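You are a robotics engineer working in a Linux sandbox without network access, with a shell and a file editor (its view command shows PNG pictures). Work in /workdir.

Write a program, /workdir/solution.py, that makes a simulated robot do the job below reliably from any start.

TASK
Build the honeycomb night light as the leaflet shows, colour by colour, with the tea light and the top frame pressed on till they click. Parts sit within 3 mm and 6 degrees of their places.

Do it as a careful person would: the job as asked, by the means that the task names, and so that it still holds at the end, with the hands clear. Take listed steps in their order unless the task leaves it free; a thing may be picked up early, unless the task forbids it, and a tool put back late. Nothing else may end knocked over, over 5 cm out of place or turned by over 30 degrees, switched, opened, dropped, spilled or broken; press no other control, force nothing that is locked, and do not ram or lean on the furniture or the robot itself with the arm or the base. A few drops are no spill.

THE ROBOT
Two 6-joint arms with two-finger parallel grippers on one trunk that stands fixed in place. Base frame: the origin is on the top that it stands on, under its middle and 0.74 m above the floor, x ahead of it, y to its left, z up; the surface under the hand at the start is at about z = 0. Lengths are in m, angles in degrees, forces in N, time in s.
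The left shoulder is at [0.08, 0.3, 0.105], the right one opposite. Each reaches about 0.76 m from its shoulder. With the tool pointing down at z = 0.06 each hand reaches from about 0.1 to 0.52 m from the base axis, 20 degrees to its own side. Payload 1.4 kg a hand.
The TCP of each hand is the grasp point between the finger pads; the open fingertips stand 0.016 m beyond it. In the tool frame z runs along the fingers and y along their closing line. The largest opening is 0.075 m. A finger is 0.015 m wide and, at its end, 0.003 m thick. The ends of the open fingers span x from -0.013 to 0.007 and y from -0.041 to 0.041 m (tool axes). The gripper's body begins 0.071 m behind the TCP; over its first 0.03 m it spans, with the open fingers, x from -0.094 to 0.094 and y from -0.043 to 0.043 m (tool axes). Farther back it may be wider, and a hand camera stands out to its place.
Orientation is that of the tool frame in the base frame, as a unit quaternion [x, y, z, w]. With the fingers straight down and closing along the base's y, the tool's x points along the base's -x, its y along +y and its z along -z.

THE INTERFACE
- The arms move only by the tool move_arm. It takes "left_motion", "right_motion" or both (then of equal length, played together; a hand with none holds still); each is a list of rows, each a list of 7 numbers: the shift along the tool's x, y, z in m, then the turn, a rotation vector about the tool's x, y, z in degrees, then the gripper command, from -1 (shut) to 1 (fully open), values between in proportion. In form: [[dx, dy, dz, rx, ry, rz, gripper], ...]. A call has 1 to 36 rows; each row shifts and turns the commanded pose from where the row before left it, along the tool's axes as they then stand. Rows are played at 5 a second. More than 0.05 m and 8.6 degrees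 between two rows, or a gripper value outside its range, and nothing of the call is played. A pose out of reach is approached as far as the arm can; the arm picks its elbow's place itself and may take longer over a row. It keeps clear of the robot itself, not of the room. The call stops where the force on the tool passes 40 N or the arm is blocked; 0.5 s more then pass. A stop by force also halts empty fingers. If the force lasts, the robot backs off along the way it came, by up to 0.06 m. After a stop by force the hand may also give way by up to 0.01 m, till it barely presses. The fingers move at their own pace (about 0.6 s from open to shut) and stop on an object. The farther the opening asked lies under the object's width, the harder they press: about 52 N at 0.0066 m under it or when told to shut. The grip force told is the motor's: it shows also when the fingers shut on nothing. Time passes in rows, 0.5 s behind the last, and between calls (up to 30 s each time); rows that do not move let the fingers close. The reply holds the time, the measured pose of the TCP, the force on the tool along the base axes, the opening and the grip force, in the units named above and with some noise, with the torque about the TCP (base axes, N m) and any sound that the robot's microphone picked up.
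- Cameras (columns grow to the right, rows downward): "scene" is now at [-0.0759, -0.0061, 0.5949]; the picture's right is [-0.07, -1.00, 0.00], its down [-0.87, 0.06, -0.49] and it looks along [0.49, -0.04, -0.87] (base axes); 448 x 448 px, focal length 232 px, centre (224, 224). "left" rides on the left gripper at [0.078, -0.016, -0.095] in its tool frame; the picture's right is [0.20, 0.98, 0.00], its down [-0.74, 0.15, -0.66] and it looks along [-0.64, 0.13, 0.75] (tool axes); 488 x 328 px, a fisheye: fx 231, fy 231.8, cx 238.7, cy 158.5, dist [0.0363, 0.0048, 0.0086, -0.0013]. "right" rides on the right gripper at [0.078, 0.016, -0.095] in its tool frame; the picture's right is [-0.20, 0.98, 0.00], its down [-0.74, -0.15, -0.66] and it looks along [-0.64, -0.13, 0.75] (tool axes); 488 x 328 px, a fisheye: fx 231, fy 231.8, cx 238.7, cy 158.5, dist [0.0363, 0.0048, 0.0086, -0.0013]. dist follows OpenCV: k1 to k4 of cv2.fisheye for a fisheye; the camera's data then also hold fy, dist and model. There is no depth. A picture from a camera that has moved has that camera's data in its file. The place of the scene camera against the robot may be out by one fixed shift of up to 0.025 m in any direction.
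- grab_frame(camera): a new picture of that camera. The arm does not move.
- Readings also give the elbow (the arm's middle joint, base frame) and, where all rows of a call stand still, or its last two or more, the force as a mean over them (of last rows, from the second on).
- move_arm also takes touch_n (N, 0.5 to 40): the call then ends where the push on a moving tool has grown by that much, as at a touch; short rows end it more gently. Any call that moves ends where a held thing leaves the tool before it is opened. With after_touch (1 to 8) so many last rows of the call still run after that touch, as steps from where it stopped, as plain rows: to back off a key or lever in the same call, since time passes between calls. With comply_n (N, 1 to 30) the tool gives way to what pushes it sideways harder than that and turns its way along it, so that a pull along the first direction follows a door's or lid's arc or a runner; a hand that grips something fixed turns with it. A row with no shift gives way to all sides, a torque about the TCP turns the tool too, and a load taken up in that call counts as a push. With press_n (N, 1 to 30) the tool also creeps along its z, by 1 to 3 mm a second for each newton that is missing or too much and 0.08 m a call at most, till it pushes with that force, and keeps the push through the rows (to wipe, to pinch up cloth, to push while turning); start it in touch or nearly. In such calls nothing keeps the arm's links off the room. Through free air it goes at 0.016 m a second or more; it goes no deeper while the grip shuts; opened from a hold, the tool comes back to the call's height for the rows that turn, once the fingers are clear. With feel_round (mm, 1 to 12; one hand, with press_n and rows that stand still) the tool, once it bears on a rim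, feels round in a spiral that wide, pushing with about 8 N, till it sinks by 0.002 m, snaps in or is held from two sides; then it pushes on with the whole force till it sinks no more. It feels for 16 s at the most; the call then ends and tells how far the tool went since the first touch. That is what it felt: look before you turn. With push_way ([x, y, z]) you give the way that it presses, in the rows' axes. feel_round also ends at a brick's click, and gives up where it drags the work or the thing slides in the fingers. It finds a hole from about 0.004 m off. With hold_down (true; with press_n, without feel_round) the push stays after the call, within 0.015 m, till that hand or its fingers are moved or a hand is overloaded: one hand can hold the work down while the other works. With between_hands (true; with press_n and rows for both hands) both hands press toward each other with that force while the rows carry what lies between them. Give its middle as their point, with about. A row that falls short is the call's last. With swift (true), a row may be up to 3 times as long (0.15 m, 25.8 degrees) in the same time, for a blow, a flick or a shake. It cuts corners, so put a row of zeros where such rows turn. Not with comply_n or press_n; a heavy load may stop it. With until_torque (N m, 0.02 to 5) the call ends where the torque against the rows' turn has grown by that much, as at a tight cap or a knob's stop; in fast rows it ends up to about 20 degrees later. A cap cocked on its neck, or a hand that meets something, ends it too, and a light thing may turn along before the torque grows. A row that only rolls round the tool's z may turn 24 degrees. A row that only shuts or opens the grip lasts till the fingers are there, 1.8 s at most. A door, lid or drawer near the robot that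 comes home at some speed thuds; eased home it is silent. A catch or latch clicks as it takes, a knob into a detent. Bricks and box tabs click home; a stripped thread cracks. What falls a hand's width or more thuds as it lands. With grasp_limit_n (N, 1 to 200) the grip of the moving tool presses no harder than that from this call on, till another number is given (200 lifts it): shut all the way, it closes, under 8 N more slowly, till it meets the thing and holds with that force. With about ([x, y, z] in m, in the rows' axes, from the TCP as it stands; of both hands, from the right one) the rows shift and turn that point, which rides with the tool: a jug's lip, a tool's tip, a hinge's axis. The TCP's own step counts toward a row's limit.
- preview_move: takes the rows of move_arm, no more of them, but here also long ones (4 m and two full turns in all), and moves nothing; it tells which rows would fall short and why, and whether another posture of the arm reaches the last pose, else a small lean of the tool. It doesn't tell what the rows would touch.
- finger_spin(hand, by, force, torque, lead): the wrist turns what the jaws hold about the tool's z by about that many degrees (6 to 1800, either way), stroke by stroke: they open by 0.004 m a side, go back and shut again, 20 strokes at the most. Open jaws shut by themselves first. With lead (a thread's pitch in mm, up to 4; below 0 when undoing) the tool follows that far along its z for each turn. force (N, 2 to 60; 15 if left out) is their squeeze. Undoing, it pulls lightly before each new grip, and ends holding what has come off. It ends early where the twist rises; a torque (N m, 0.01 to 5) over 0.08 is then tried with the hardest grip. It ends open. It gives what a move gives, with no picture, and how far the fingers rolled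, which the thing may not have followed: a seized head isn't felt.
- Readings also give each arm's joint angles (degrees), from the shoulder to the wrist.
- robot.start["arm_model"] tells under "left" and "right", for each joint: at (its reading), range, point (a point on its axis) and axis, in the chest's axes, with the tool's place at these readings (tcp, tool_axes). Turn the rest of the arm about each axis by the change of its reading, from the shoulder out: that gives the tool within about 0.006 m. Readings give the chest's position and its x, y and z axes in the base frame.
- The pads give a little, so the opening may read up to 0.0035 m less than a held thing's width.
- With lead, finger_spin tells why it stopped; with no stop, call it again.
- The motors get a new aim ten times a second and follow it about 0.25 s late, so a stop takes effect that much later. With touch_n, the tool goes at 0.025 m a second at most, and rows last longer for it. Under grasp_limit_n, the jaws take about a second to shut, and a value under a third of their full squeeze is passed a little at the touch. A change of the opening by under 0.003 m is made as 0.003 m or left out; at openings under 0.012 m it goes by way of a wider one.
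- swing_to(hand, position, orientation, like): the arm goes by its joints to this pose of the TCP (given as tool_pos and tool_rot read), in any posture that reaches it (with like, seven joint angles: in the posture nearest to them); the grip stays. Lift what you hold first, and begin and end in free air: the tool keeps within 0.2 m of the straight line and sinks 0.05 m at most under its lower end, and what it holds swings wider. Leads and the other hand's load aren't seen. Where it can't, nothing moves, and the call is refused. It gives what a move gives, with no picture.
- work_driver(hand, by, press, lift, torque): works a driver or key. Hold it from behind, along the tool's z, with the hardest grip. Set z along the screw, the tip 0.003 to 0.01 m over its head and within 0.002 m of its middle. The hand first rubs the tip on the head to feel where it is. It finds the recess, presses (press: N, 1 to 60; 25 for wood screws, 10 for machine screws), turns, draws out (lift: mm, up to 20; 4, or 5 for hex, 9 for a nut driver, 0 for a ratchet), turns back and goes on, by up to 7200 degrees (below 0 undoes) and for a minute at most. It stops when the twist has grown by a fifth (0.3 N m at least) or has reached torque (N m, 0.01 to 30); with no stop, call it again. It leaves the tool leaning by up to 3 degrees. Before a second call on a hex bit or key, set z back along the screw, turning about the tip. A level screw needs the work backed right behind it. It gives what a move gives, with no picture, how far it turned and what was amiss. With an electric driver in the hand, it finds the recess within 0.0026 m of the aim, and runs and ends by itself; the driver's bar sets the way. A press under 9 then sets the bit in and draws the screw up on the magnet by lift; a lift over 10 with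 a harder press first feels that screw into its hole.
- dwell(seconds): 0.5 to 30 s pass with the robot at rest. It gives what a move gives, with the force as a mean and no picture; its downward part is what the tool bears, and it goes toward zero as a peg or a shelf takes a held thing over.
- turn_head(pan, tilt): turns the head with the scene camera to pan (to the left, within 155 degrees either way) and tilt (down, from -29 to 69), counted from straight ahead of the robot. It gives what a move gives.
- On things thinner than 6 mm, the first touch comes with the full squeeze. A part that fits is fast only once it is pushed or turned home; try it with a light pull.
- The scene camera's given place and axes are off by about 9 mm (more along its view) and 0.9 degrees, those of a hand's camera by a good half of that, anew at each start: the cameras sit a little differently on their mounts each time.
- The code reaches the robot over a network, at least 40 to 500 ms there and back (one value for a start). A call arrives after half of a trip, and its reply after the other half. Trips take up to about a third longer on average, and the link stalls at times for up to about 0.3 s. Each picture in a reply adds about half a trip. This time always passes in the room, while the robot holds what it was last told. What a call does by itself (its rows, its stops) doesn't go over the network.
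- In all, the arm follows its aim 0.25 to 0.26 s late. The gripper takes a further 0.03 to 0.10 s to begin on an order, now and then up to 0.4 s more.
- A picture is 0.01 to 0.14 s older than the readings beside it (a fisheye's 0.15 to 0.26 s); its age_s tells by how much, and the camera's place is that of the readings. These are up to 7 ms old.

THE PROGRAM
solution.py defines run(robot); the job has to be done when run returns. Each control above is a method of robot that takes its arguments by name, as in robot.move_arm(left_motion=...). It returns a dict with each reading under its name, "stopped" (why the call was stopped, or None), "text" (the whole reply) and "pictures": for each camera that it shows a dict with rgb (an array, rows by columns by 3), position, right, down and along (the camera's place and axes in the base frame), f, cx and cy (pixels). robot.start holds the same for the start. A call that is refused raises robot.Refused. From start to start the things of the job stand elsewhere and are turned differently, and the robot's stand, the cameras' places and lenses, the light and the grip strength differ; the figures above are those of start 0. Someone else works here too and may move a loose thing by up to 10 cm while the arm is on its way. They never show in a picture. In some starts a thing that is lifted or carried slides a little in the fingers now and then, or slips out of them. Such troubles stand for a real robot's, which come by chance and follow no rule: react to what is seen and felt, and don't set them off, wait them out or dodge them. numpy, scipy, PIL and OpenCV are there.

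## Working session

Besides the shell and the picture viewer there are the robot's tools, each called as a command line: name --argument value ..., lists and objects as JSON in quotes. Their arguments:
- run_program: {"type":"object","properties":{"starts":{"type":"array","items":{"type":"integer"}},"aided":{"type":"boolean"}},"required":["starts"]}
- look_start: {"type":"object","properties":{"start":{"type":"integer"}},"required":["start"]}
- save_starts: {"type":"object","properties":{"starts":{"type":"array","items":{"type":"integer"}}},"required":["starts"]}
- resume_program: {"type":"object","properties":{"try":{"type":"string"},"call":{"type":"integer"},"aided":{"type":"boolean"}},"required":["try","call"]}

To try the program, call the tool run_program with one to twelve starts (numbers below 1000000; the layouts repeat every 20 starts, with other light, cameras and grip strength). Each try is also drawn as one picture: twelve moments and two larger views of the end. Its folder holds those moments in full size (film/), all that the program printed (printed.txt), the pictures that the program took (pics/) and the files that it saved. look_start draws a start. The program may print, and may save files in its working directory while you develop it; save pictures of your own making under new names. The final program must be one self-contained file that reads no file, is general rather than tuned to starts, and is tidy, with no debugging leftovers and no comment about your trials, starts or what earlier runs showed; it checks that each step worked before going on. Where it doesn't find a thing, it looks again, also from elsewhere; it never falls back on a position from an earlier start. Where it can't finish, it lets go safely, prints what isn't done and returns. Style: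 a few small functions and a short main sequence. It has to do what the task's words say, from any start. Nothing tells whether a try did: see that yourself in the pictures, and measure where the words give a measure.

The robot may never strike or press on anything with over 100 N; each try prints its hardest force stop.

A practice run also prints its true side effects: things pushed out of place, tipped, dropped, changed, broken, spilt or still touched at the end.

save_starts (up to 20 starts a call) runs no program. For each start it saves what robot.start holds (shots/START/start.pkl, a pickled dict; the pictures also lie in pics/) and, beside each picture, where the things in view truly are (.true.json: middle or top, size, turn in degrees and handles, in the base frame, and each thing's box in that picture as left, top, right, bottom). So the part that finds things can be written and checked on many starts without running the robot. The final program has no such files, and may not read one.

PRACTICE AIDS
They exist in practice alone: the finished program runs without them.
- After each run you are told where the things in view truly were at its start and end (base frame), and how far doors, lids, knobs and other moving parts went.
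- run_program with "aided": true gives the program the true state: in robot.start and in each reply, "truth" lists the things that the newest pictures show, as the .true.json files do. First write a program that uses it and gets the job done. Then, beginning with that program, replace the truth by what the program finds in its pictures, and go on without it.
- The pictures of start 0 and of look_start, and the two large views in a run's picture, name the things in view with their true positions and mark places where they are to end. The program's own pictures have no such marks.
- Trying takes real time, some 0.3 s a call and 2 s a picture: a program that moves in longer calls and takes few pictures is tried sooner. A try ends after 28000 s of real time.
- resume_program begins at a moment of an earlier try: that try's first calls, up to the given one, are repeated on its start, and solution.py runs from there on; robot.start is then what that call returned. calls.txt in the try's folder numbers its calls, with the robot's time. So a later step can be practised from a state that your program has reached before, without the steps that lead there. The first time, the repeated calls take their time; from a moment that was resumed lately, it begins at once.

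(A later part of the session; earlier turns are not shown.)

```bash
cd /workdir && cat src/d_job.py
```

```text
# ---------------------------------------------------------------- finding things

class Bench:
    """The two arms, and the plate with all that is built on it."""

    def __init__(self, robot):
        self.robot = robot
        self.arms = [Arm(robot, "left"), Arm(robot, "right")]
        self.from_base = pose(z=-BOARD_TOP)
        self.plate = self.home = None
        self.filled, self.tried_grips = [], []

    def scene(self):
        for arm in self.arms:
            arm.park()
        picture = self.robot.grab_frame(camera="scene")["pictures"]["scene"]
        return View(picture, self.from_base @ camera_pose(picture))

    def built(self, kind):
        return [Part(kind, self.plate.pose @ seat) for name, seat in self.filled if name == kind]

    @property
    def clicked(self):
        return any(arm.clicked for arm in self.arms)

    def fill(self, kind, seat):
        self.filled.append((kind, seat))
        self.plate.shape.add_shape(SHAPES[kind], seat)


def find(view, kind, near, blockers, built=()):
    """The part of this kind that a hand's picture shows (of bars, the nearest), or None."""
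    seen_tilted = [Part(kind, near)] if near[2, 2] < 0.99 else []
    for raised in (0, 45):
        parts = [part for score, part in spot(view, kind, near, (170, 170), built, raised)
                 if part.pose[0, 3] < FAR_EDGE and (score > 0.7 or kind != "light")]
        for part in sorted(parts + seen_tilted, key=lambda part: kind in LAYERS and apart(part.pose, near)):
            place, share = measure_level(view, part, blockers)
            if share < 0.85 and kind != "plate":
                fallen, better = measure_fallen(view, part, *blockers)
                place, share = max((place, share), (fallen, better - 0.1), key=lambda result: result[1])
            if share > 0.6 and place[0, 3] < FAR_EDGE:
                return Part(kind, place)
    return None


def rough_plate(bench):
    """Where the scene camera shows the plate; the head turns if it does not show it at once."""
    for pan in (0, 25, -25, 0):
        spots = spot(bench.scene(), "plate", pose(330), (250, 450))
        if spots and spots[0][0] > 0.45:
            return spots[0][1].pose
        bench.robot.turn_head(pan=pan, tilt=60)
    raise Trouble("the plate is not to be seen")


def tour(arm):
    """Lets the arm learn its errors along the board. Gives the plate's pose as it sees it."""
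    seen = None
    for turn in (0, 40, -35):
        arm.go(arm.outward(pose()) @ pose(rz=turn * arm.side) @ pose(-40, 0, 110, ry=-20), pace=38)
        view = arm.look()
        seen = view.sure and find(view, "plate", pose(), [arm.fingers]) or seen
    if not seen:
        raise Trouble(f"the {arm.name} camera does not show the plate")
    for x, y in ((30, 150), (10, 270)):
        arm.go(pose(x, y * arm.side, CLEAR_HEIGHT, ry=-10), pace=38)
        arm.look()
    D(arm.name, "errors", arm.errors)
    arm.park()
    return seen.pose


def survey(bench):
    """Ties the three cameras together by the plate, and does so again if it is moved meanwhile."""
    first = rough = rough_plate(bench)
    for arm in bench.arms:
        arm.find_fingertips()
        arm.board = arm.board @ first
    for _ in range(3):
        left, right = map(tour, bench.arms)
        before, rough = rough, rough_plate(bench)
        D("rough", twist(before), twist(rough))
        if apart(before, rough) < 7:
            break
    bench.arms[1].cell = pose(*GRID * np.round((right - left)[:2, 3] / GRID))
    turn = heading(first) + np.mean([arm.errors[5] for arm in bench.arms])
    bench.from_base = pose(*left[:2, 3], rz=-turn) @ pose(*-rough[:2, 3], -BOARD_TOP)
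    bench.plate, bench.home = Part("plate", left, plate_shape()), pose(*(bench.from_base @ first)[:2, 3])


def search(bench, kind, count, closely):
    """Rough places of loose parts: from the scene camera, or else from the hands' cameras."""
    plate, built = bench.plate, bench.built(kind)
    spots = spot(bench.scene(), kind, pose(FAR_EDGE - 200), (200, 480), [plate] if kind == "light" else built)
    D("scene", kind, [(round(float(score), 2), part.pose[:2, 3].round().tolist()) for score, part in spots])
    if spots and spots[0][0] > 0.55 and not closely:
        return [part for score, part in spots[:count] if score > 0.55]
    sweep = [pose(x, y) for y in (320, 180, 40, -40, -180, -320) for x in (-100, 40)]
    for place in [part.pose for _, part in spots[:2]] + [plate.pose] + sweep:
        arm, other = sorted(bench.arms, key=lambda arm: apart(arm.parking(), place))
        other.park()
        hand = arm.outward(at_height(place, CLEAR_HEIGHT + 10))
        with suppress(OutOfReach):
            arm.go(hand @ pose(max(0, 210 - reach(arm.joints(hand)))), pace=38)
        part = find(arm.look(), kind, place, [arm.fingers, plate], built)
        if part:
            arm.park()
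            return [part]
    raise Trouble(f"no {kind} part is to be seen")


# ---------------------------------------------------------------- choosing a grip

def on_edge(part):
    return part.kind in LAYERS and part.pose[2, 1] > 0.75


def width(part):
    return 2 * LIGHT_RADIUS if part.kind == "light" else BAR_HEIGHT if on_edge(part) else 2 * BAR_RADIUS


def entry_height(kind):
    return RING_TOP if kind == "light" else DOWEL_TOP


def carrying_height(kind):
    """The frame is carried higher, as its far side sinks if it slides in the fingers."""
    return DOWEL_TOP + (45 if kind == "frame" else 15)


def grips(part):
    """Upright poses of the hand in the part's frame; the tips keep clear of the blocks it lies on."""
    if part.kind == "light":
        return [pose(z=10.5, rz=turn) for turn in range(0, 360, 30)]
    on_blocks = part.pose[2, 2] > 0.9995 and abs(part.pose[2, 3] - FOOT[part.kind]) < 0.7
    if part.kind == "frame":
        middles = [hexagon_side(k, -2 if on_blocks else 4) for k in (0, 2, 4)]
    else:
        middle = EDGE_UP @ pose(z=-1) if on_edge(part) else pose(z=4)
        middles = [pose(x) @ middle for x in ([0] if on_blocks else [0, -12, 12])]
    return [middle @ pose(rz=turn) for middle in middles for turn in (0, 180)]


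def above_ground(part, grip):
    """The grip, drawn back a little if the open tips would meet the board or the table."""
    tips = moved(part.pose @ grip, lattice([7, width(part) / 2 + 7, 0], [99, 99, 1]))
    ground = -BOARD_THICKNESS if part.pose[2, 3] < -BOARD_THICKNESS / 2 else 0
    return grip @ pose(z=np.clip(ground + 3 - tips[:, 2].min(), 0, 1.5))


def body_is_clear(hand, plate):
    """Whether the wide body of the gripper stays above the loose parts and the dowels."""
    body = moved(hand, lattice([94, 43, 0], [20, 20, 1]) + [0, 0, 87])
    over_plate = norm(body[:, :2] - plate.pose[:2, 3], axis=1) < PLATE_RADIUS
    return (body[:, 2] > np.where(over_plate, DOWEL_TOP, 18)).all()


def plans(bench, arm, part, seat):
    """Ways for this arm to take the part and set it on the seat: cost, grip, turned seat."""
    plate, period = bench.plate, 30 if part.kind == "light" else part.shape.period
    for upright, turn in itertools.product(grips(part), range(0, 360, period)):
        turned = seat @ pose(rz=turn)
        goal = plate.pose @ turned
        stops = [pose(z=10) @ part.pose]
        if not on_edge(part):
            stops += [goal, at_height(goal, entry_height(part.kind) + 5), bench.home @ turned]
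        spin = max(abs(arm.joints(stop @ upright)[5]) for stop in stops[:2])
        if spin > 125 or part.kind == "light" and round(heading(turned @ upright)) % 60:
            continue
        for lean in sorted(range(-20, 38, 3), key=lambda lean: abs(lean - 7)):
            grip = above_ground(part, upright @ pose(ry=-lean))
            reachable = all(arm.leeway(arm.joints(stop @ grip)) > 1 for stop in stops)
            if reachable and body_is_clear(part.pose @ grip, plate):
                yield abs(lean - 7) + (spin / 40) ** 2, grip, turned
                break


def choose(bench, parts, seats):
    """Shares the parts out among the seats so that no hand leans much, and gives the first move."""
    costs = np.array([[[min((plan[0] for plan in plans(bench, arm, part, seat)), default=99)
                        for arm in bench.arms] for seat in seats] for part in parts])
    i, j = min(zip(*linear_sum_assignment(costs.min(2) ** 2)), key=lambda pair: costs[pair].min())
    D("costs", costs.min(2).round().tolist(), i, j)
    return bench.arms[costs[i, j].argmin()], parts[i], j


def crowding(view, part, grip, opening):
    """Share of the closing fingertips' way where the picture shows something else."""
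    busy = ((view.hsv[..., 2] > 1.6) | (view.hsv[..., 1] > 0.4)) * view.uncovered([part])
    sweep = (opening - width(part)) / 4 + 1
    patch = lattice([10, sweep, 4], [2, 1, 4]) + [0, width(part) / 2 + 2.5 + sweep, 3]
    points = moved(part.pose @ grip, np.vstack([patch, patch * [1, -1, 1]]))
    return sample(busy, view.project(points), cv2.INTER_NEAREST).mean()


def blocked(plate, hand, opening):
    """Share of the span of the open fingertips that the plate, with all on it, keeps them from."""
    hand = inv(plate.pose) @ hand
    span = lattice([8, opening / 2 + 4, 0], [2, 2, 1])
    return plate.shape.hides(moved(hand, [0, 0, 1000])[0], moved(hand, span)).mean()


def best_plan(bench, arm, part, seat, view=None):
    """The grip, the turned seat and the opening that cost least; a grip tried before costs more."""
    ways = []
    for (cost, grip, turned), room in itertools.product(plans(bench, arm, part, seat), (15, 8, 4)):
        hand, opening = part.pose @ grip, width(part) + room
        if view:
            cost += 40 * crowding(view, part, grip, opening) + 500 * blocked(bench.plate, hand, opening)
        if cost < 150:
            cost += 35 / room + room * abs(hand[2, 1])
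            cost += sum(7 * (apart(hand, other) < 5) + 7 * (opening == wide)
                        for other, wide in bench.tried_grips if apart(hand, other) < 28)
            ways.append((cost, grip, turned, opening))
    if not ways:
        raise Trouble(f"the {arm.name} arm cannot take the {part.kind} part to its place")
    return min(ways, key=lambda way: way[0])[1:]


# ---------------------------------------------------------------- handling

def track(view, part, blockers, spread, reach):
    """Measures a part anew; it counts as tilted or slid only if the picture clearly shows that."""
    if on_edge(part):
        return
    place, share = view.fit(part, blockers, spread, reach)
    kept = share
    for wider in (None, (9, 2, 6, 0, 15, 3)):
        trial = Part(part.kind, place)
        trial.pose, _ = view.fit(trial, blockers, LOOSE, wider)
        loose, better = view.fit(trial, blockers, LOOSE)
        D("    track %.2f %.2f" % (kept, better), twist(inv(place) @ loose))
        if better > share + 0.07:
            place, share = loose, better
        if share > 0.7:
            break
    if share < 0.45:
        raise Trouble(f"the {part.kind} part is not where it should be")
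    part.pose = place


def pick(bench, arm, hint, seat):
    """Grips a part and gives its seat, turned to suit that grip."""
    plate = bench.plate
    grip, _, arm.opening = best_plan(bench, arm, hint, seat)
    above = at_height(hint.pose @ grip, 65 if apart(hint.pose, plate.pose) > 110 else CLEAR_HEIGHT)
    arm.go(at_height(above, CLEAR_HEIGHT), above, pace=38)
    view = arm.look()
    part = find(view, hint.kind, hint.pose, [arm.fingers, plate], bench.built(hint.kind))
    if not part or apart(part.pose, hint.pose) > 45:
        raise Trouble(f"the {hint.kind} part is not where it was seen")
    arm.grip, turned, arm.opening = best_plan(bench, arm, part, seat, view)
    D("plan", arm.name, "lean %.0f" % -np.degrees(np.arcsin(-arm.grip[2, 0])), arm.opening, "heading %.0f %.0f" % (heading(part.pose @ arm.grip), heading(turned @ arm.grip)))
    hand = part.pose @ arm.grip
    bench.tried_grips.append((hand, arm.opening))
    arm.go(at_height(hand @ pose(z=22), above[2, 3]), hand @ pose(z=22), pace=15)
    close_on(arm, part, plate)
    lift(arm)
    if on_edge(part):
        lay_flat(arm, plate)
        raise Trouble(f"the {part.kind} bar stood on its edge")
    return turned


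def close_on(arm, part, plate):
    """Brings the open fingers down round the part, shuts them and measures the grip."""
    lever = 0 if part.kind == "light" else 20
    track(arm.look(), part, [arm.fingers, plate], RESTING, (3, 3, 0, 0, 0, 0))
    arm.hover(part.pose, 2)
    track(arm.look(), part, [arm.fingers, plate], RESTING, (3, 3, 0, 0, 0, 0))
    arm.steer(part.pose, lever, min(1.2, (arm.opening - width(part)) / 6))
    if arm.offset(part.pose, lever) > 3.5:
        raise Trouble(f"the fingers do not line up with the {part.kind} part")
    arm.dip((part.pose @ arm.grip)[2, 3])
    arm.open_to(0)
    if abs(arm.gap + 1 - width(part)) > 3:
        raise Trouble(f"the grip missed the {part.kind} part")
    track(arm.look(), part, [arm.fingers, plate], [5, 5, 0.1, 1, 0.1, 5], (4, 4, 0, 0, 0, 3))
    D("  closed gap %.1f" % arm.gap, twist(inv(arm.grip) @ inv(part.pose) @ arm.hand))
    arm.held, arm.grip, arm.source = part, inv(part.pose) @ arm.hand, part.pose


def lift(arm):
    """Lifts the gripped part a little, and sets it down again if the board comes along."""
    start, joints = arm.hand, arm.q
    arm.go(pose(z=14) @ start, pace=8)
    arm.look()
    D("  lifted", (arm.hand - start)[:3, 3])
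    if (arm.hand - start)[2, 3] < 4:
        arm.play([joints, joints + FRICTION * SHOULDER, joints])
        kind, arm.held = arm.held.kind, None
        raise Trouble(f"the fingers caught more than the {kind} part")


def lay_flat(arm, plate):
    """Sets a bar that is held by its faces down aslant, and draws the fingers out from under it."""
    middle, grip = levelled(arm.source @ EDGE_UP), inv(EDGE_UP) @ arm.grip
    away = np.sign((inv(middle) @ plate.pose)[1, 3])
    hand = max((middle @ pose(rx=52 * side) @ grip for side in (away, -away)),
               key=lambda hand: (body_is_clear(hand, plate), min(0, arm.leeway(arm.joints(hand)))))
    arm.go(pose(z=9) @ hand, pace=5)
    arm.dip(hand[2, 3] + 1)
    arm.held = None
    arm.open_to(arm.gap + 6)
    arm.go(at_height(hand @ pose(z=22), hand[2, 3] + 7), pace=5)
    arm.go(at_height(middle @ grip, CLEAR_HEIGHT))


def follow_plate(view, plate, blockers):
    """Measures the loose plate anew, searching ever wider if it has been moved."""
    for shift, turn in ((3, 2), (24, 8), (105, 30)):
        place, share = view.fit(plate, blockers, RESTING, (shift, shift, 0, 0, 0, turn))
        D("    plate %.2f" % share, twist(place)[[0, 1, 5]])
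        if share > 0.45:
            plate.pose = place
            return
    raise Trouble("the plate is not where it was")


def watch(arm, plate):
    """Measures the held part and the plate anew."""
    part = arm.held
    if arm.gap < width(part) - 5:
        raise Trouble(f"the {part.kind} part slipped out")
    view = arm.look()
    part.pose = arm.hand @ inv(arm.grip)
    track(view, part, [arm.fingers, plate], GRIPPED, None)
    arm.grip = inv(part.pose) @ arm.hand
    follow_plate(view, plate, [arm.fingers, part])


def carry(arm, plate, seat):
    over = at_height(plate.pose @ seat, carrying_height(arm.held.kind)) @ arm.grip
    way = (arm.hand - plate.pose)[:2, 3]
    edge = pose(*-unit(way) * max(0, norm(way) - 100 - arm.held.shape.radius)) @ arm.hand
    arm.go(pose(z=18) @ arm.hand, at_height(edge, over[2, 3]), over)
    watch(arm, plate)
    D("  over", twist(inv(plate.pose @ seat) @ arm.held.pose))


def line_up(arm, plate, entry, lever):
    """Steers the held part till a new picture shows it right over the entry. Tells if it is."""
    arm.hover(pose(z=-2) @ plate.pose @ entry, 7)
    for tolerance in (0.7, 0.7, 0.7, 0.9, 1.2):
        watch(arm, plate)
        offset = arm.offset(plate.pose @ entry, lever)
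        D("  hover %.1f" % offset, twist(inv(plate.pose @ entry) @ arm.held.pose))
        if not tolerance < offset < 10:
            break
        arm.steer(plate.pose @ entry, lever, 0.5)
    return offset <= tolerance


def thread(arm, plate, seat):
    """Starts the held part on its dowels, or into the ring."""
    part, entry = arm.held, at_height(seat, entry_height(arm.held.kind))
    lever, depth = {"light": (0, 0), "frame": (DOWEL_CIRCLE, 3)}.get(part.kind, (DOWEL_CIRCLE / 2, 3))
    for _ in range(4):
        if line_up(arm, plate, entry, lever):
            arm.dip(arm.hand[2, 3] - part.pose[2, 3] + entry[2, 3] - depth - 3)
            watch(arm, plate)
            D("  dipped", twist(inv(plate.pose @ entry) @ part.pose))
            if part.pose[2, 3] < entry[2, 3] - depth and apart(part.pose, plate.pose @ entry) < 3:
                return
        arm.go(pose(z=10) @ arm.hand)
    raise Trouble(f"the {part.kind} part does not go on")


def let_go(arm):
    arm.held = None
    arm.open_to(arm.gap + 10)
    arm.go(at_height(arm.hand, CLEAR_HEIGHT), pace=12)


def put(bench, arm, seat):
    """Sets the held part on its seat, and draws the loose plate back to its place by the dowels."""
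    plate, kind = bench.plate, arm.held.kind
    carry(arm, plate, seat)
    thread(arm, plate, seat)
    if kind != "light":
        hand = pose(z=4 if kind == "frame" else 2.5) @ seat @ arm.grip
        arm.go(pose(*np.clip((bench.home - plate.pose)[:2, 3], -2, 2)) @ plate.pose @ hand, pace=5)
        if apart(plate.pose, bench.home) > 15:
            arm.go(bench.home @ hand, pace=5)
            plate.pose = bench.home
    let_go(arm)


def height_over(bench, arm, kind, seat):
    """How far above its seat the hand's camera shows the part; None if it is not there."""
    plate = bench.plate
    view = arm.look()
    part = Part(kind, plate.pose @ seat)
    follow_plate(view, plate, [arm.fingers, part])
    results = []
    for height in np.arange(0, entry_height(kind) - seat[2, 3], 3):
        part.pose = plate.pose @ seat @ pose(z=height)
        results.append(view.fit(part, [arm.fingers, plate], [0.1, 0.1, 3, 1, 1, 0.3]))
    seen, best = max(results, key=lambda result: result[1])
    D("  seated %.2f" % best, twist(inv(plate.pose @ seat) @ seen), twist(inv(bench.home) @ plate.pose)[[0, 1, 5]])
    there = best > 0.5 and view.tint(Part(kind, seen), [arm.fingers, plate]) > 0.08
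    return seen[2, 3] - seat[2, 3] if there else None


def poise(arm, touch, opening):
    """Brings the fingertips right over the spot that they are to press."""
    arm.opening, arm.grip = opening, pose()
    for _ in range(3):
        arm.go(touch @ pose(z=CLEAR_HEIGHT - touch[2, 3]), pace=38)
        arm.hover(touch, 10)
        arm.look()
        leaning = arm.hand_at(arm.nearest_joints(touch))
        arm.steer(leaning, 0, 1.2)
        if arm.offset(leaning, 0) < 2.5:
            return
    raise Trouble(f"the {arm.name} fingers do not line up for pressing")


def press(bench, touches, opening, most):
    """Sets the fingertips on a part and pushes harder and harder, till it clicks or they slide."""
    for arm, touch in touches:
        poise(arm, touch, opening)
    for arm, touch in touches:
        arm.dip(touch[2, 3])
    starts, clicked = [(arm, arm.q) for arm, _ in touches], bench.clicked
    for force, (arm, start) in itertools.product(range(4, most + 1, 4), starts):
        arm.push(start, force)
        if bench.clicked and not clicked or norm((arm.hand - arm.hand_at(start))[:3, 3]) > 10:
            break
    D("   press", bench.clicked, force, arm.reply[arm.name + "_force"], (arm.hand - arm.hand_at(start))[:3, 3], [a.hand_at(s)[2, 3] - t[2, 3] for (a, s), (_, t) in zip(starts, touches)])
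    for arm, _ in touches:
        arm.push(arm.q, 0)
    for arm, touch in touches:
        arm.go(touch @ pose(z=CLEAR_HEIGHT - touch[2, 3]), pace=8)


def press_home(bench, arm, kind, seat, height):
    """One hand presses beside the flame or across a bar; the frame needs both, on opposite links."""
    if kind == "frame":
        top = seat[2, 3] + height + BAR_HEIGHT
        left = bench.plate.pose @ hexagon_side(2, top) @ pose(rz=180) @ pose(rx=-18)
        right = bench.plate.pose @ hexagon_side(5, top - BAR_HEIGHT / 2) @ pose(rx=18)
        arm.park()
        press(bench, list(zip(bench.arms, (left, right))), 3, 32)
    elif kind == "light":
        press(bench, [(arm, arm.outward(bench.plate.pose @ seat @ pose(z=height + LIGHT_HEIGHT)))], 21, 32)
    else:
        touches = [bench.plate.pose @ seat @ pose(z=BAR_HEIGHT, rz=turn) for turn in (90, -90)]
        press(bench, [(arm, min(touches, key=lambda touch: abs(arm.joints(touch)[5])))], 3, 8)


def make_fast(bench, kind, arm, seat):
    """Tells whether the part lies on its seat; presses it there if it has to click or hangs."""
    if apart(arm.hand, bench.plate.pose) > 70:
        arm.go(arm.outward(at_height(bench.plate.pose @ seat, CLEAR_HEIGHT)), pace=38)
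    for _ in range(3):
        height = height_over(bench, arm, kind, seat)
        if height is None or height < 2.5 and (kind in LAYERS or bench.clicked):
            return height is not None
        press_home(bench, arm, kind, seat, height)
    raise Trouble(f"the {kind} part does not go home")


def put_back(arm, plate):
    """Sets a held part down where it was taken, unless it is already started on the plate."""
    place = arm.hand @ inv(arm.grip)
    if apart(place, plate.pose) > DOWEL_CIRCLE or place[2, 3] > entry_height(arm.held.kind) - 3:
        source, height = pose(z=1) @ arm.source @ arm.grip, carrying_height(arm.held.kind) + 10
        arm.go(at_height(arm.hand, height), at_height(source, height), pose(z=25) @ source, pace=15)
        arm.look()
        arm.go(source, pace=5)


def back_off(bench):
    """Leaves both hands empty and clear of the board."""
    for arm in bench.arms:
        if arm.held and arm.gap > 5:
            put_back(arm, bench.plate)
        if arm.held or arm.hand[2, 3] < CLEAR_HEIGHT - 10:
            let_go(arm)
    for arm in bench.arms:
        arm.park()


def install(bench, kind, seats):
    """Fills one of the seats with a part of this kind, trying again after a trouble."""
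    tried = trouble = None
    for arm in bench.arms:
        arm.clicked = False
    for attempt in range(10):
        try:
            if trouble:
                back_off(bench)
            if not (tried and make_fast(bench, kind, *tried)):
                arm, hint, choice = choose(bench, search(bench, kind, len(seats), attempt % 3 == 2), seats)
                tried, index = (arm, pick(bench, arm, hint, seats[choice])), choice
                put(bench, *tried)
                if not make_fast(bench, kind, *tried):
                    raise Trouble(f"the {kind} part is not on its place")
            bench.fill(kind, seats.pop(index))
            return
        except Trouble as error:
            trouble = error
            D("TROUBLE", trouble)
    raise trouble


def steps():
    yield "light", [pose(z=PLATE_TOP)]
    for layer, colour in enumerate(LAYERS):
        yield colour, [hexagon_side(k, PLATE_TOP + layer * BAR_HEIGHT) for k in range(layer % 2, 6, 2)]
    yield "frame", [pose(z=PLATE_TOP + len(LAYERS) * BAR_HEIGHT)]


def run(robot):
    bench, todo = Bench(robot), list(steps())
    try:
        survey(bench)
        for kind, seats in todo:
            while seats:
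                install(bench, kind, seats)
    except (Trouble, robot.Refused) as trouble:
        print(f"Stopped: {trouble}. Not done:", ", ".join(f"{len(seats)} {kind}" for kind, seats in todo if seats))
    with suppress(Trouble, robot.Refused):
        back_off(bench)
```

```bash
cd /workdir && cat src/a_geometry.py src/c_arm.py
```

```text
"""Builds the honeycomb night light: tea light, blue, green, yellow and red bars, top frame.

Lengths are in mm, angles in degrees. Poses are 4 x 4 matrices in the frame of the craft
board (z = 0 on its top), whose printed grid tells a hand camera where it truly is.
"""
import itertools
import time
from contextlib import suppress

import cv2
import numpy as np
from numpy.linalg import inv, norm
from scipy.ndimage import gaussian_filter1d
from scipy.optimize import least_squares, linear_sum_assignment
from scipy.spatial import ConvexHull
from scipy.spatial.transform import Rotation

BOARD_TOP, BOARD_THICKNESS, FAR_EDGE = 19.0, 10.0, 160.0
GRID = 20.0
PLATE_RADIUS, PLATE_TOP = 71.6, 8.0
RING_TOP = 12.0
DOWEL_CIRCLE, DOWEL_RADIUS, DOWEL_TOP = 55.0, 2.5, 63.0
BAR_HALF, BAR_RADIUS, BAR_HEIGHT = 29.5, 8.0, 10.0
LIGHT_RADIUS, LIGHT_HEIGHT, FLAME_MIDDLE, FLAME_TOP = 18.5, 19.0, 27.0, 38.0
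CLEAR_HEIGHT = 90.0
LAYERS = ("blue", "green", "yellow", "red")
# How high the parts are laid out: the bars and the frame lie on small blocks.
FOOT = dict.fromkeys(LAYERS, 7.0) | {"frame": 8.0, "plate": 0.0, "light": 0.0}


class Trouble(Exception):
    """A step did not work; it may be tried again."""


class OutOfReach(Trouble):
    """A move was not begun, as the arm cannot take all of its poses."""


# ---------------------------------------------------------------- poses

def poses(twists):
    twists = np.array(twists, float).reshape(-1, 6)
    out = np.tile(np.eye(4), (len(twists), 1, 1))
    out[:, :3, :3] = Rotation.from_rotvec(twists[:, 3:], degrees=True).as_matrix()
    out[:, :3, 3] = twists[:, :3]
    return out


def pose(x=0, y=0, z=0, rx=0, ry=0, rz=0):
    return poses([x, y, z, rx, ry, rz])[0]


def twist(m):
    return np.r_[m[:3, 3], Rotation.from_matrix(m[:3, :3]).as_rotvec(degrees=True)]


def moved(m, points):
    return np.asarray(points) @ np.swapaxes(m[..., :3, :3], -1, -2) + m[..., None, :3, 3]


def heading(m):
    return np.degrees(np.arctan2(-m[0, 1], m[1, 1]))


def levelled(m):
    return pose(*m[:3, 3], rz=heading(m))


def apart(a, b):
    return norm(a[:2, 3] - b[:2, 3])


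def at_height(m, z):
    return pose(z=z - m[2, 3]) @ m


def unit(vectors):
    return vectors / np.maximum(norm(vectors, axis=-1, keepdims=True), 1e-9)


def lattice(reach, step):
    """All offsets within +-reach, about one step apart along each axis."""
    axes = [np.linspace(-r, r, 2 * int(np.ceil(r / s)) + 1) for r, s in zip(reach, step)]
    return np.array(list(itertools.product(*axes)))


def linearise(errors, count):
    """The errors, and their slopes against small changes of count unknowns."""
    now = errors(np.zeros(count))
    return now, np.array([errors(probe) - now for probe in 0.01 * np.eye(count)]).T / 0.01


def newton_step(errors, count):
    now, slopes = linearise(errors, count)
    return np.linalg.lstsq(slopes, -now, rcond=None)[0]


def hexagon_side(k, z=0):
    return pose(rz=60 * k) @ pose(DOWEL_CIRCLE * np.sqrt(0.75), 0, z, rz=90)


# ---------------------------------------------------------------- shapes of the parts

def circle(radius, count, start=0, sweep=360):
    angles = np.radians(start + (np.arange(count) + 0.5) * sweep / count)
    return radius * np.c_[np.cos(angles), np.sin(angles), np.zeros(count)]


def prism(outline, height):
    return np.vstack([outline, outline + [0, 0, height]])


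class Shape:
    """Convex solids, and points on the edges that a picture shows of them."""

    def __init__(self, period=360):
        self.period, self.radius = period, 0
        self.corners, self.planes = [], []
        self.edges = np.zeros((0, 8))

    def add_solid(self, corners):
        self.radius = max(self.radius, norm(corners[:, :2], axis=1).max())
        self.corners.append(corners)
        self.planes.append(np.unique(ConvexHull(corners).equations.round(5), axis=0))

    def add_edges(self, points, tangents, wall=0, bulge=0):
        """wall: height to the twin edge; bulge: radius of the cylinder whose flank it is."""
        extra = np.tile([wall, bulge], (len(points), 1))
        self.edges = np.vstack([self.edges, np.c_[points, unit(tangents), extra]])

    def add_rim(self, points, wall=0):
        self.add_edges(points, np.roll(points, -1, 0) - np.roll(points, 1, 0), wall)

    def add_prism(self, outline, height, corners=None):
        self.add_solid(prism(outline if corners is None else corners, height))
        self.add_rim(outline + [0, 0, height], -height)
        self.add_rim(outline, height)

    def add_flanks(self, foot, radius, height):
        axis = foot + np.outer(np.arange(3, height - 3, 3), [0, 0, 1])
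        for bulge in (radius, -radius):
            self.add_edges(axis, np.tile([0.0, 0, 1], (len(axis), 1)), bulge=bulge)

    def add_link(self, place, height, holes):
        flank = np.linspace([-BAR_HALF, -BAR_RADIUS, 0], [BAR_HALF, -BAR_RADIUS, 0], 19)[1:-1]
        half = np.vstack([flank, circle(BAR_RADIUS, 9, -90, 180) + [BAR_HALF, 0, 0]])
        self.add_prism(moved(place, np.vstack([half, -half])), height)
        for x, z in itertools.product((-DOWEL_CIRCLE / 2, DOWEL_CIRCLE / 2), holes):
            self.add_rim(moved(place, circle(DOWEL_RADIUS, 14) + [x, 0, z]))

    def add_shape(self, other, place):
        for corners in other.corners:
            self.add_solid(moved(place, corners))
        points, tangents, extra = np.split(other.edges, [3, 6], axis=1)
        self.edges = np.vstack([self.edges, np.c_[moved(place, points), tangents @ place[:3, :3].T, extra]])

    def hides(self, eye, points):
        """Which points lie behind a solid as seen from the eye (both in the shape's frame)."""
        hidden = np.zeros(len(points), bool)
        for planes in self.planes:
            rate = (points - eye) @ planes[:, :3].T + 1e-12
            cut = -(planes[:, :3] @ eye + planes[:, 3] + 0.15) / rate
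            enter = np.where(rate < 0, cut, 0).max(1)
            hidden |= enter < np.where(rate > 0, cut, 1).min(1).clip(max=1)
        return hidden


def plate_shape():
    shape = Shape(60)
    corners = circle(PLATE_RADIUS, 6)
    sides = [np.linspace(a, b, 24)[1:-1] for a, b in zip(corners, np.roll(corners, -1, 0))]
    shape.add_solid(prism(corners, PLATE_TOP))
    shape.add_solid(prism(circle(LIGHT_RADIUS + 2, 16), RING_TOP))
    shape.add_rim(np.vstack(sides) + [0, 0, PLATE_TOP])
    for foot in circle(DOWEL_CIRCLE, 6) + [0, 0, PLATE_TOP]:
        shape.add_solid(prism(circle(DOWEL_RADIUS, 8) + foot, DOWEL_TOP - PLATE_TOP))
        shape.add_flanks(foot, DOWEL_RADIUS, DOWEL_TOP - PLATE_TOP)
    return shape


def bar_shape():
    shape = Shape(180)
    shape.add_link(pose(), BAR_HEIGHT, [0, BAR_HEIGHT])
    return shape


def frame_shape():
    shape = Shape(120)
    for k in range(6):
        upper = k % 2 == 0
        shape.add_link(hexagon_side(k, upper * BAR_HEIGHT / 2), BAR_HEIGHT / 2, [BAR_HEIGHT / 2] * upper)
    return shape


def light_shape():
    shape = Shape(1)
    bevel = np.array([0, 0, 0.7])
    shape.add_prism(circle(LIGHT_RADIUS, 48) + bevel, LIGHT_HEIGHT - bevel[2], circle(LIGHT_RADIUS, 16) + bevel)
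    shape.add_flanks(np.zeros(3), LIGHT_RADIUS, LIGHT_HEIGHT)
    shape.add_solid(np.vstack([circle(5, 6) + [0, 0, LIGHT_HEIGHT], circle(3, 6) + [0, 0, FLAME_TOP]]))
    return shape


def finger_shape(gap):
    """The fingers in the hand's frame: origin between the tips, z up, x away from the camera."""
    shape = Shape()
    sections = [np.array([[x, y + gap / 2, z] for x in (-7.5, back) for y in (-0.3, thickness)])
                for z, back, thickness in ((-0.5, 8, 3.5), (30, 22, 10), (62, 75, 27), (90, 94, 27))]
    for side, k in itertools.product((1, -1), range(3)):
        shape.add_solid(np.vstack(sections[k:k + 2]) * [1, side, 1])
    return shape


# The middle of a bar, turned so that z points to one of its long edges.
EDGE_UP = pose(z=BAR_HEIGHT / 2, rx=-90)
SHAPES = dict.fromkeys(LAYERS, bar_shape())
SHAPES.update(plate=plate_shape(), frame=frame_shape(), light=light_shape())


class Part:
    def __init__(self, kind, place, shape=None):
        self.kind, self.pose, self.shape = kind, place, shape or SHAPES[kind]


# ---------------------------------------------------------------- arms

TCP = pose(z=16, ry=180)
# Joint limits; the elbow stays bent, as a stretched arm cannot be steered finely.
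LOWEST = np.array([-147, -87, 35, -87, 3, -117])
HIGHEST = np.array([172, 117, 174, 87, 177, 117])
MARGIN = np.array([3, 3, 9, 6, 3, 3])
FRICTION = np.array([0.48, 1.27, 1.0, 0.95, 0.78, 0.85])
SAG = np.array([0, 0.1, 0.35, 0, 0, 0])
STIFFNESS = np.array([80, 80, 80, 20, 20, 20])
SHOULDER = np.eye(6)[1]
# How far off may be: the board's pose, the six joint readings, the camera's pose on the hand.
DOUBT = np.array([20, 20, 1.5, 0.1, 0.1, 5] + [3] * 6 + [2, 2, 2, 0.8, 0.8, 0.8])


def forward(side, q):
    return (pose(60, 300 * side, 105, rz=-side * q[0]) @ pose(20, ry=q[1]) @ pose(z=264, ry=q[2] - 90)
            @ pose(245, 0, 60, ry=q[3] - 90) @ pose(z=-74, rx=side * (q[4] - 90))
            @ pose(rz=side * q[5]) @ pose(-44, 0, -182.3))


def inverse(side, hand):
    wrist = (hand @ [44, 0, 182.3, 1])[:3] - [60, 300 * side, 105]
    swing = np.degrees(np.arctan2(wrist[1], wrist[0]))
    turn = Rotation.from_matrix((pose(rz=-swing) @ hand)[:3, :3])
    pitch, roll, spin = turn.as_euler("YXZ", degrees=True)
    out = np.hypot(*wrist[:2]) - 20 + 74 * np.sin(np.radians(pitch))
    up = wrist[2] + 74 * np.cos(np.radians(pitch))
    upper, fore = 264, np.hypot(245, 60)
    bend = np.arccos(np.clip((out ** 2 + up ** 2 - upper ** 2 - fore ** 2) / (2 * upper * fore), -1, 1))
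    shoulder = np.degrees(np.arctan2(out, up) - np.arctan2(fore * np.sin(bend), upper + fore * np.cos(bend)))
    elbow = np.degrees(bend + np.arctan2(60, 245))
    return np.array([-side * swing, shoulder, elbow, pitch + 180 - shoulder - elbow, 90 + side * roll, side * spin])


def reach(q, point=(0, 0, 0)):
    """How far a point of the hand is from the arm's upright axis."""
    return norm(moved(forward(1, q), point)[0, :2] - [60, 300])


def load(q):
    """How much the shoulder bends (degrees) and its friction grows (share) with the reach."""
    return SHOULDER * (reach(q) / 330 - 1)


def friction(q):
    return FRICTION * (1 + load(q))


def camera_pose(picture):
    axes = Rotation.from_matrix(np.array([picture[k] for k in ("right", "down", "along")]).T)
    return pose(*1000 * np.array(picture["position"]), *axes.as_rotvec(degrees=True))


class Arm:
    """One arm, with what its camera has taught about the errors of its readings."""

    def __init__(self, robot, name):
        self.robot, self.name, self.side = robot, name, 1 if name == "left" else -1
        self.board, self.cell = pose(z=BOARD_TOP), pose()
        self.errors, self.knowledge, self.slack = np.zeros(18), np.diag(DOUBT ** -2), np.zeros(6)
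        self.kick = 1.3 * FRICTION
        self.opening, self.clicked = 75.0, False
        self.held, self.grip, self.source = None, pose(), pose()
        self.read(robot.start)
        self.command = forward(self.side, self.q)
        self.mount = inv(self.command) @ camera_pose(robot.start["pictures"][name])

    def read(self, reply):
        q = np.delete(reply[self.name + "_joint angles"], 2)
        tcp = 1000 * np.array(reply[self.name + "_tool_pos"])
        self.q = q + newton_step(lambda dq: np.r_[(forward(self.side, q + dq) @ TCP)[:3, 3] - tcp, 2 * dq], 6)
        self.gap = 1000 * reply[self.name + "_finger_gap"]
        self.clicked |= any(sound in str(reply.get("heard")) for sound in ("snap", "click"))
        self.reply = reply

    def hand_at(self, q, change=0):
        board, offsets, mount = np.split(self.errors + change, 3)
        true = q + offsets + self.slack + load(q)
        return inv(self.board @ pose(*board) @ self.cell) @ forward(self.side, true) @ pose(*mount)

    def joints(self, hand):
        board, offsets, mount = np.split(self.errors, 3)
        q = inverse(self.side, self.board @ pose(*board) @ self.cell @ hand @ inv(pose(*mount))) - offsets - self.slack
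        return q - load(q)

    @property
    def hand(self):
        return self.hand_at(self.q)

    @property
    def fingers(self):
        return Part("fingers", self.hand, finger_shape(self.gap))

    def outward(self, place):
        """The upright pose at a place that faces away from the shoulder."""
        x, y = place[:2, 3] - (inv(self.board) @ [60, 300 * self.side, 0, 1])[:2]
        return pose(*place[:3, 3], rz=np.degrees(np.arctan2(y, x)))

    @property
    def limits(self):
        """The readings between which each joint keeps off its ends, as read and in truth."""
        offsets = np.split(self.errors, 3)[1]
        return LOWEST + MARGIN - offsets.clip(max=0), HIGHEST - MARGIN - offsets.clip(min=0)

    def leeway(self, q):
        """Degrees left before a joint is at its limit or the camera meets the arm's foot."""
        lowest, highest = self.limits
        return min((q - lowest).min(), (highest - q).min(), reach(q, (-78, 0, 111)) - 97)

    def nearest_joints(self, hand):
        """Joints for the pose, with the fingers leaning out or in as far as the reach needs."""
        pivot = self.outward(hand)
        for lean in sorted(range(-40, 60), key=abs):
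            q = self.joints(pivot @ pose(ry=-lean) @ inv(pivot) @ hand)
            q[5] = np.clip(q, *self.limits)[5]
            if self.leeway(q) >= 0:
                return q
        raise OutOfReach(f"the {self.name} arm cannot reach there")

    def play(self, path):
        """Commands one set of joint angles a row, with more rows where a step is too long."""
        rows, last = [], inverse(self.side, self.command) + SAG
        for start, end in zip([last, *path], path):
            step = twist(inv(forward(self.side, start)) @ forward(self.side, end))
            for q in np.linspace(start, end, int(max(norm(step[:3]) / 44, norm(step[3:]) / 7.5)) + 2)[1:]:
                aim = forward(self.side, np.clip(q, LOWEST, HIGHEST) - SAG)
                row = twist(inv(self.command @ TCP) @ aim @ TCP) / [1000, 1000, 1000, 1, 1, 1]
                rows.append([*row.tolist(), float(self.opening / 37.5 - 1)])
                self.command = aim
        for first in range(0, len(rows), 36):
            self.read(self.robot.move_arm(**{self.name + "_motion": rows[first:first + 36]}))
            if self.reply["stopped"] or "out of reach" in self.reply["text"]:
                self.command = forward(self.side, self.q)
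                raise Trouble(f"the {self.name} arm stopped: {self.reply['stopped'] or 'out of reach'}")

    def go(self, *hands, pace=25):
        """Moves in straight lines, each joint's command leading by what its friction holds back."""
        path = [self.q]
        for hand in hands:
            start, end = path[-1], self.nearest_joints(hand)
            a, b = self.hand_at(start), self.hand_at(end)
            turn = max(norm(twist(inv(a) @ b)[3:]), abs(end - start).max())
            for t in np.linspace(0, 1, int(max(norm(b[:3, 3] - a[:3, 3]) / pace, turn / 5)) + 2)[1:]:
                between = self.hand_at(start + t * (end - start))
                between[:3, 3] = a[:3, 3] + t * (b[:3, 3] - a[:3, 3])
                path.append(self.nearest_joints(between))
        path[-1:] = (path[-2] + 2 * path[-1]) / 3, path[-1], path[-1]
        lead, rows = np.zeros(6), []
        for before, q in zip(path, path[1:]):
            lead = np.clip(lead + 5 * (q - before), -friction(q), friction(q))
            rows.append(q + lead)
        self.play(rows + path[-1:])

    def nudge(self, upper_arm, wrist):
        """Shifts the stuck wrist joints by a fraction of a degree with one short pulse."""
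        before, change = np.r_[upper_arm, self.q[3:]], np.r_[0, 0, 0, np.clip(wrist, -1, 1)]
        self.play([before + np.sign(change) * self.kick + 1.8 * change, before + change])
        short = np.sign(change) * (change - (self.q - before))
        self.kick = np.clip(self.kick + 0.8 * np.clip(short, -0.3, 0.3), 0.7 * FRICTION, 2.2 * FRICTION)

    def dipped(self, q, height):
        """The joints after the shoulder alone has taken the hand to that height."""
        return q + SHOULDER * newton_step(lambda turn: self.hand_at(q + SHOULDER * turn)[2:3, 3] - height, 1)

    def dip(self, height):
        """Lowers the hand by the shoulder alone; the other joints stay stuck where they are."""
        for extra in (0.1, 0.4, 0.9):
            if self.hand[2, 3] < height + 1.5:
                break
            start, turn = self.q, (self.dipped(self.q, height) - self.q)[1]
            leads = friction(start)[1] + np.linspace(-0.2, turn + extra, int(3 * turn) + 2)
            self.play([start + SHOULDER * lead for lead in (*leads, leads[-1], turn)])

    def hover(self, goal, height):
        """Goes to where a dip from this height brings the gripped part to the goal."""
        hand = goal @ self.grip
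        self.go(self.hand_at(self.dipped(self.nearest_joints(hand), hand[2, 3] + height)), pace=10)

    def miss(self, goal, lever, wrist=(0, 0, 0)):
        """How far off the goal a dip would bring the gripped part: along, across, and at the lever."""
        landing = self.hand_at(self.dipped(self.q + np.r_[0, 0, 0, wrist], (goal @ self.grip)[2, 3]))
        return twist(inv(goal) @ landing @ inv(self.grip))[[0, 1, 5]] * [1, 1, np.radians(lever)]

    def offset(self, goal, lever):
        along, across, turn = abs(self.miss(goal, lever))
        return np.hypot(along, across + turn)

    def steer(self, goal, lever, tolerance):
        """Nudges the wrist till a dip would bring the part to the goal."""
        upper_arm = self.q[:3]
        for _ in range(9):
            if not tolerance < self.offset(goal, lever) < 10:
                break
            change = newton_step(lambda wrist: np.r_[self.miss(goal, lever, wrist), 0.1 * wrist], 3)
            effect = abs(change) * [4.5, 3.2, 1.3]
            self.nudge(upper_arm, change * (effect >= min(effect.max(), 0.6 * tolerance)))
        D("    steer", _, self.miss(goal, lever))

    def push(self, start, force):
        """Winds the soft joints up from a pose in touch, so that the hand pushes straight down."""
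        levers = np.array([(self.hand_at(start) - self.hand_at(start + probe))[2, 3] for probe in np.eye(6)])
        self.play([start + np.degrees(force * np.degrees(levers / 1000) / STIFFNESS)])

    def open_to(self, opening):
        self.opening = min(opening, 75)
        self.play([self.q] * 2)

    def parking(self, turn=0):
        return inv(self.board) @ pose(340, 520 * self.side, 150, rz=self.side * (40 + turn)) @ pose(ry=-25)

    def park(self):
        """Rises and leaves the board. A swing to the same pose then pins down the commanded pose."""
        if apart(self.hand, self.parking()) < 50:
            return
        self.go(at_height(self.hand, max(self.hand[2, 3], CLEAR_HEIGHT + 10)), self.parking(), pace=38)
        tcp = self.command @ TCP
        with suppress(self.robot.Refused):
            self.read(self.robot.swing_to(hand=self.name, position=(tcp[:3, 3] / 1000).tolist(),
                                          orientation=Rotation.from_matrix(tcp[:3, :3]).as_quat().tolist(),
                                          like=self.reply[self.name + "_joint angles"]))

    def picture(self):
        time.sleep(0.3)
        return self.robot.grab_frame(camera=self.name)["pictures"][self.name]

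    def look(self):
        """Takes a picture and corrects the hand's pose by the grid in it."""
        view = View(self.picture(), self.hand @ self.mount)
        view.sure = locate_camera(view, [self.fingers], first=not self.errors.any())
        if view.sure:
            self.learn(view.camera @ inv(self.mount))
        return view

    def learn(self, hand):
        """Updates the lasting errors by least squares; the rest is put down to slack in the joints."""
        self.slack = np.zeros(6)
        scatter = [1, 1, 1, 0.25, 0.25, 0.25]
        miss, slopes = linearise(lambda change: twist(inv(self.hand_at(self.q, change)) @ hand) / scatter, 18)
        self.knowledge = self.knowledge + slopes.T @ slopes
        self.errors = self.errors - np.linalg.solve(self.knowledge, slopes.T @ miss)
        self.slack = self.joints(hand) - self.q

    def find_fingertips(self):
        """Corrects the camera's place on the hand by where it sees the fingertips."""
        for turn in (0, -20, 20, 40):
            self.go(self.parking(turn), pace=38)
            view = View(self.picture(), self.mount)
            seen = fingertips(view, self.gap)
            if seen is not None:
                tips = np.array([[-5, side * (self.gap / 2 + 1), 1] for side in (1, -1)])
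                result = least_squares(lambda x: (view.project(tips - x) - seen).ravel(), np.zeros(3))
                D("tips", self.name, result.x, norm(result.fun))
                if norm(result.fun) < 4 and norm(result.x) < 25:
                    self.mount = pose(*result.x) @ self.mount
                    return
        raise Trouble(f"the {self.name} camera does not show its fingertips")
```

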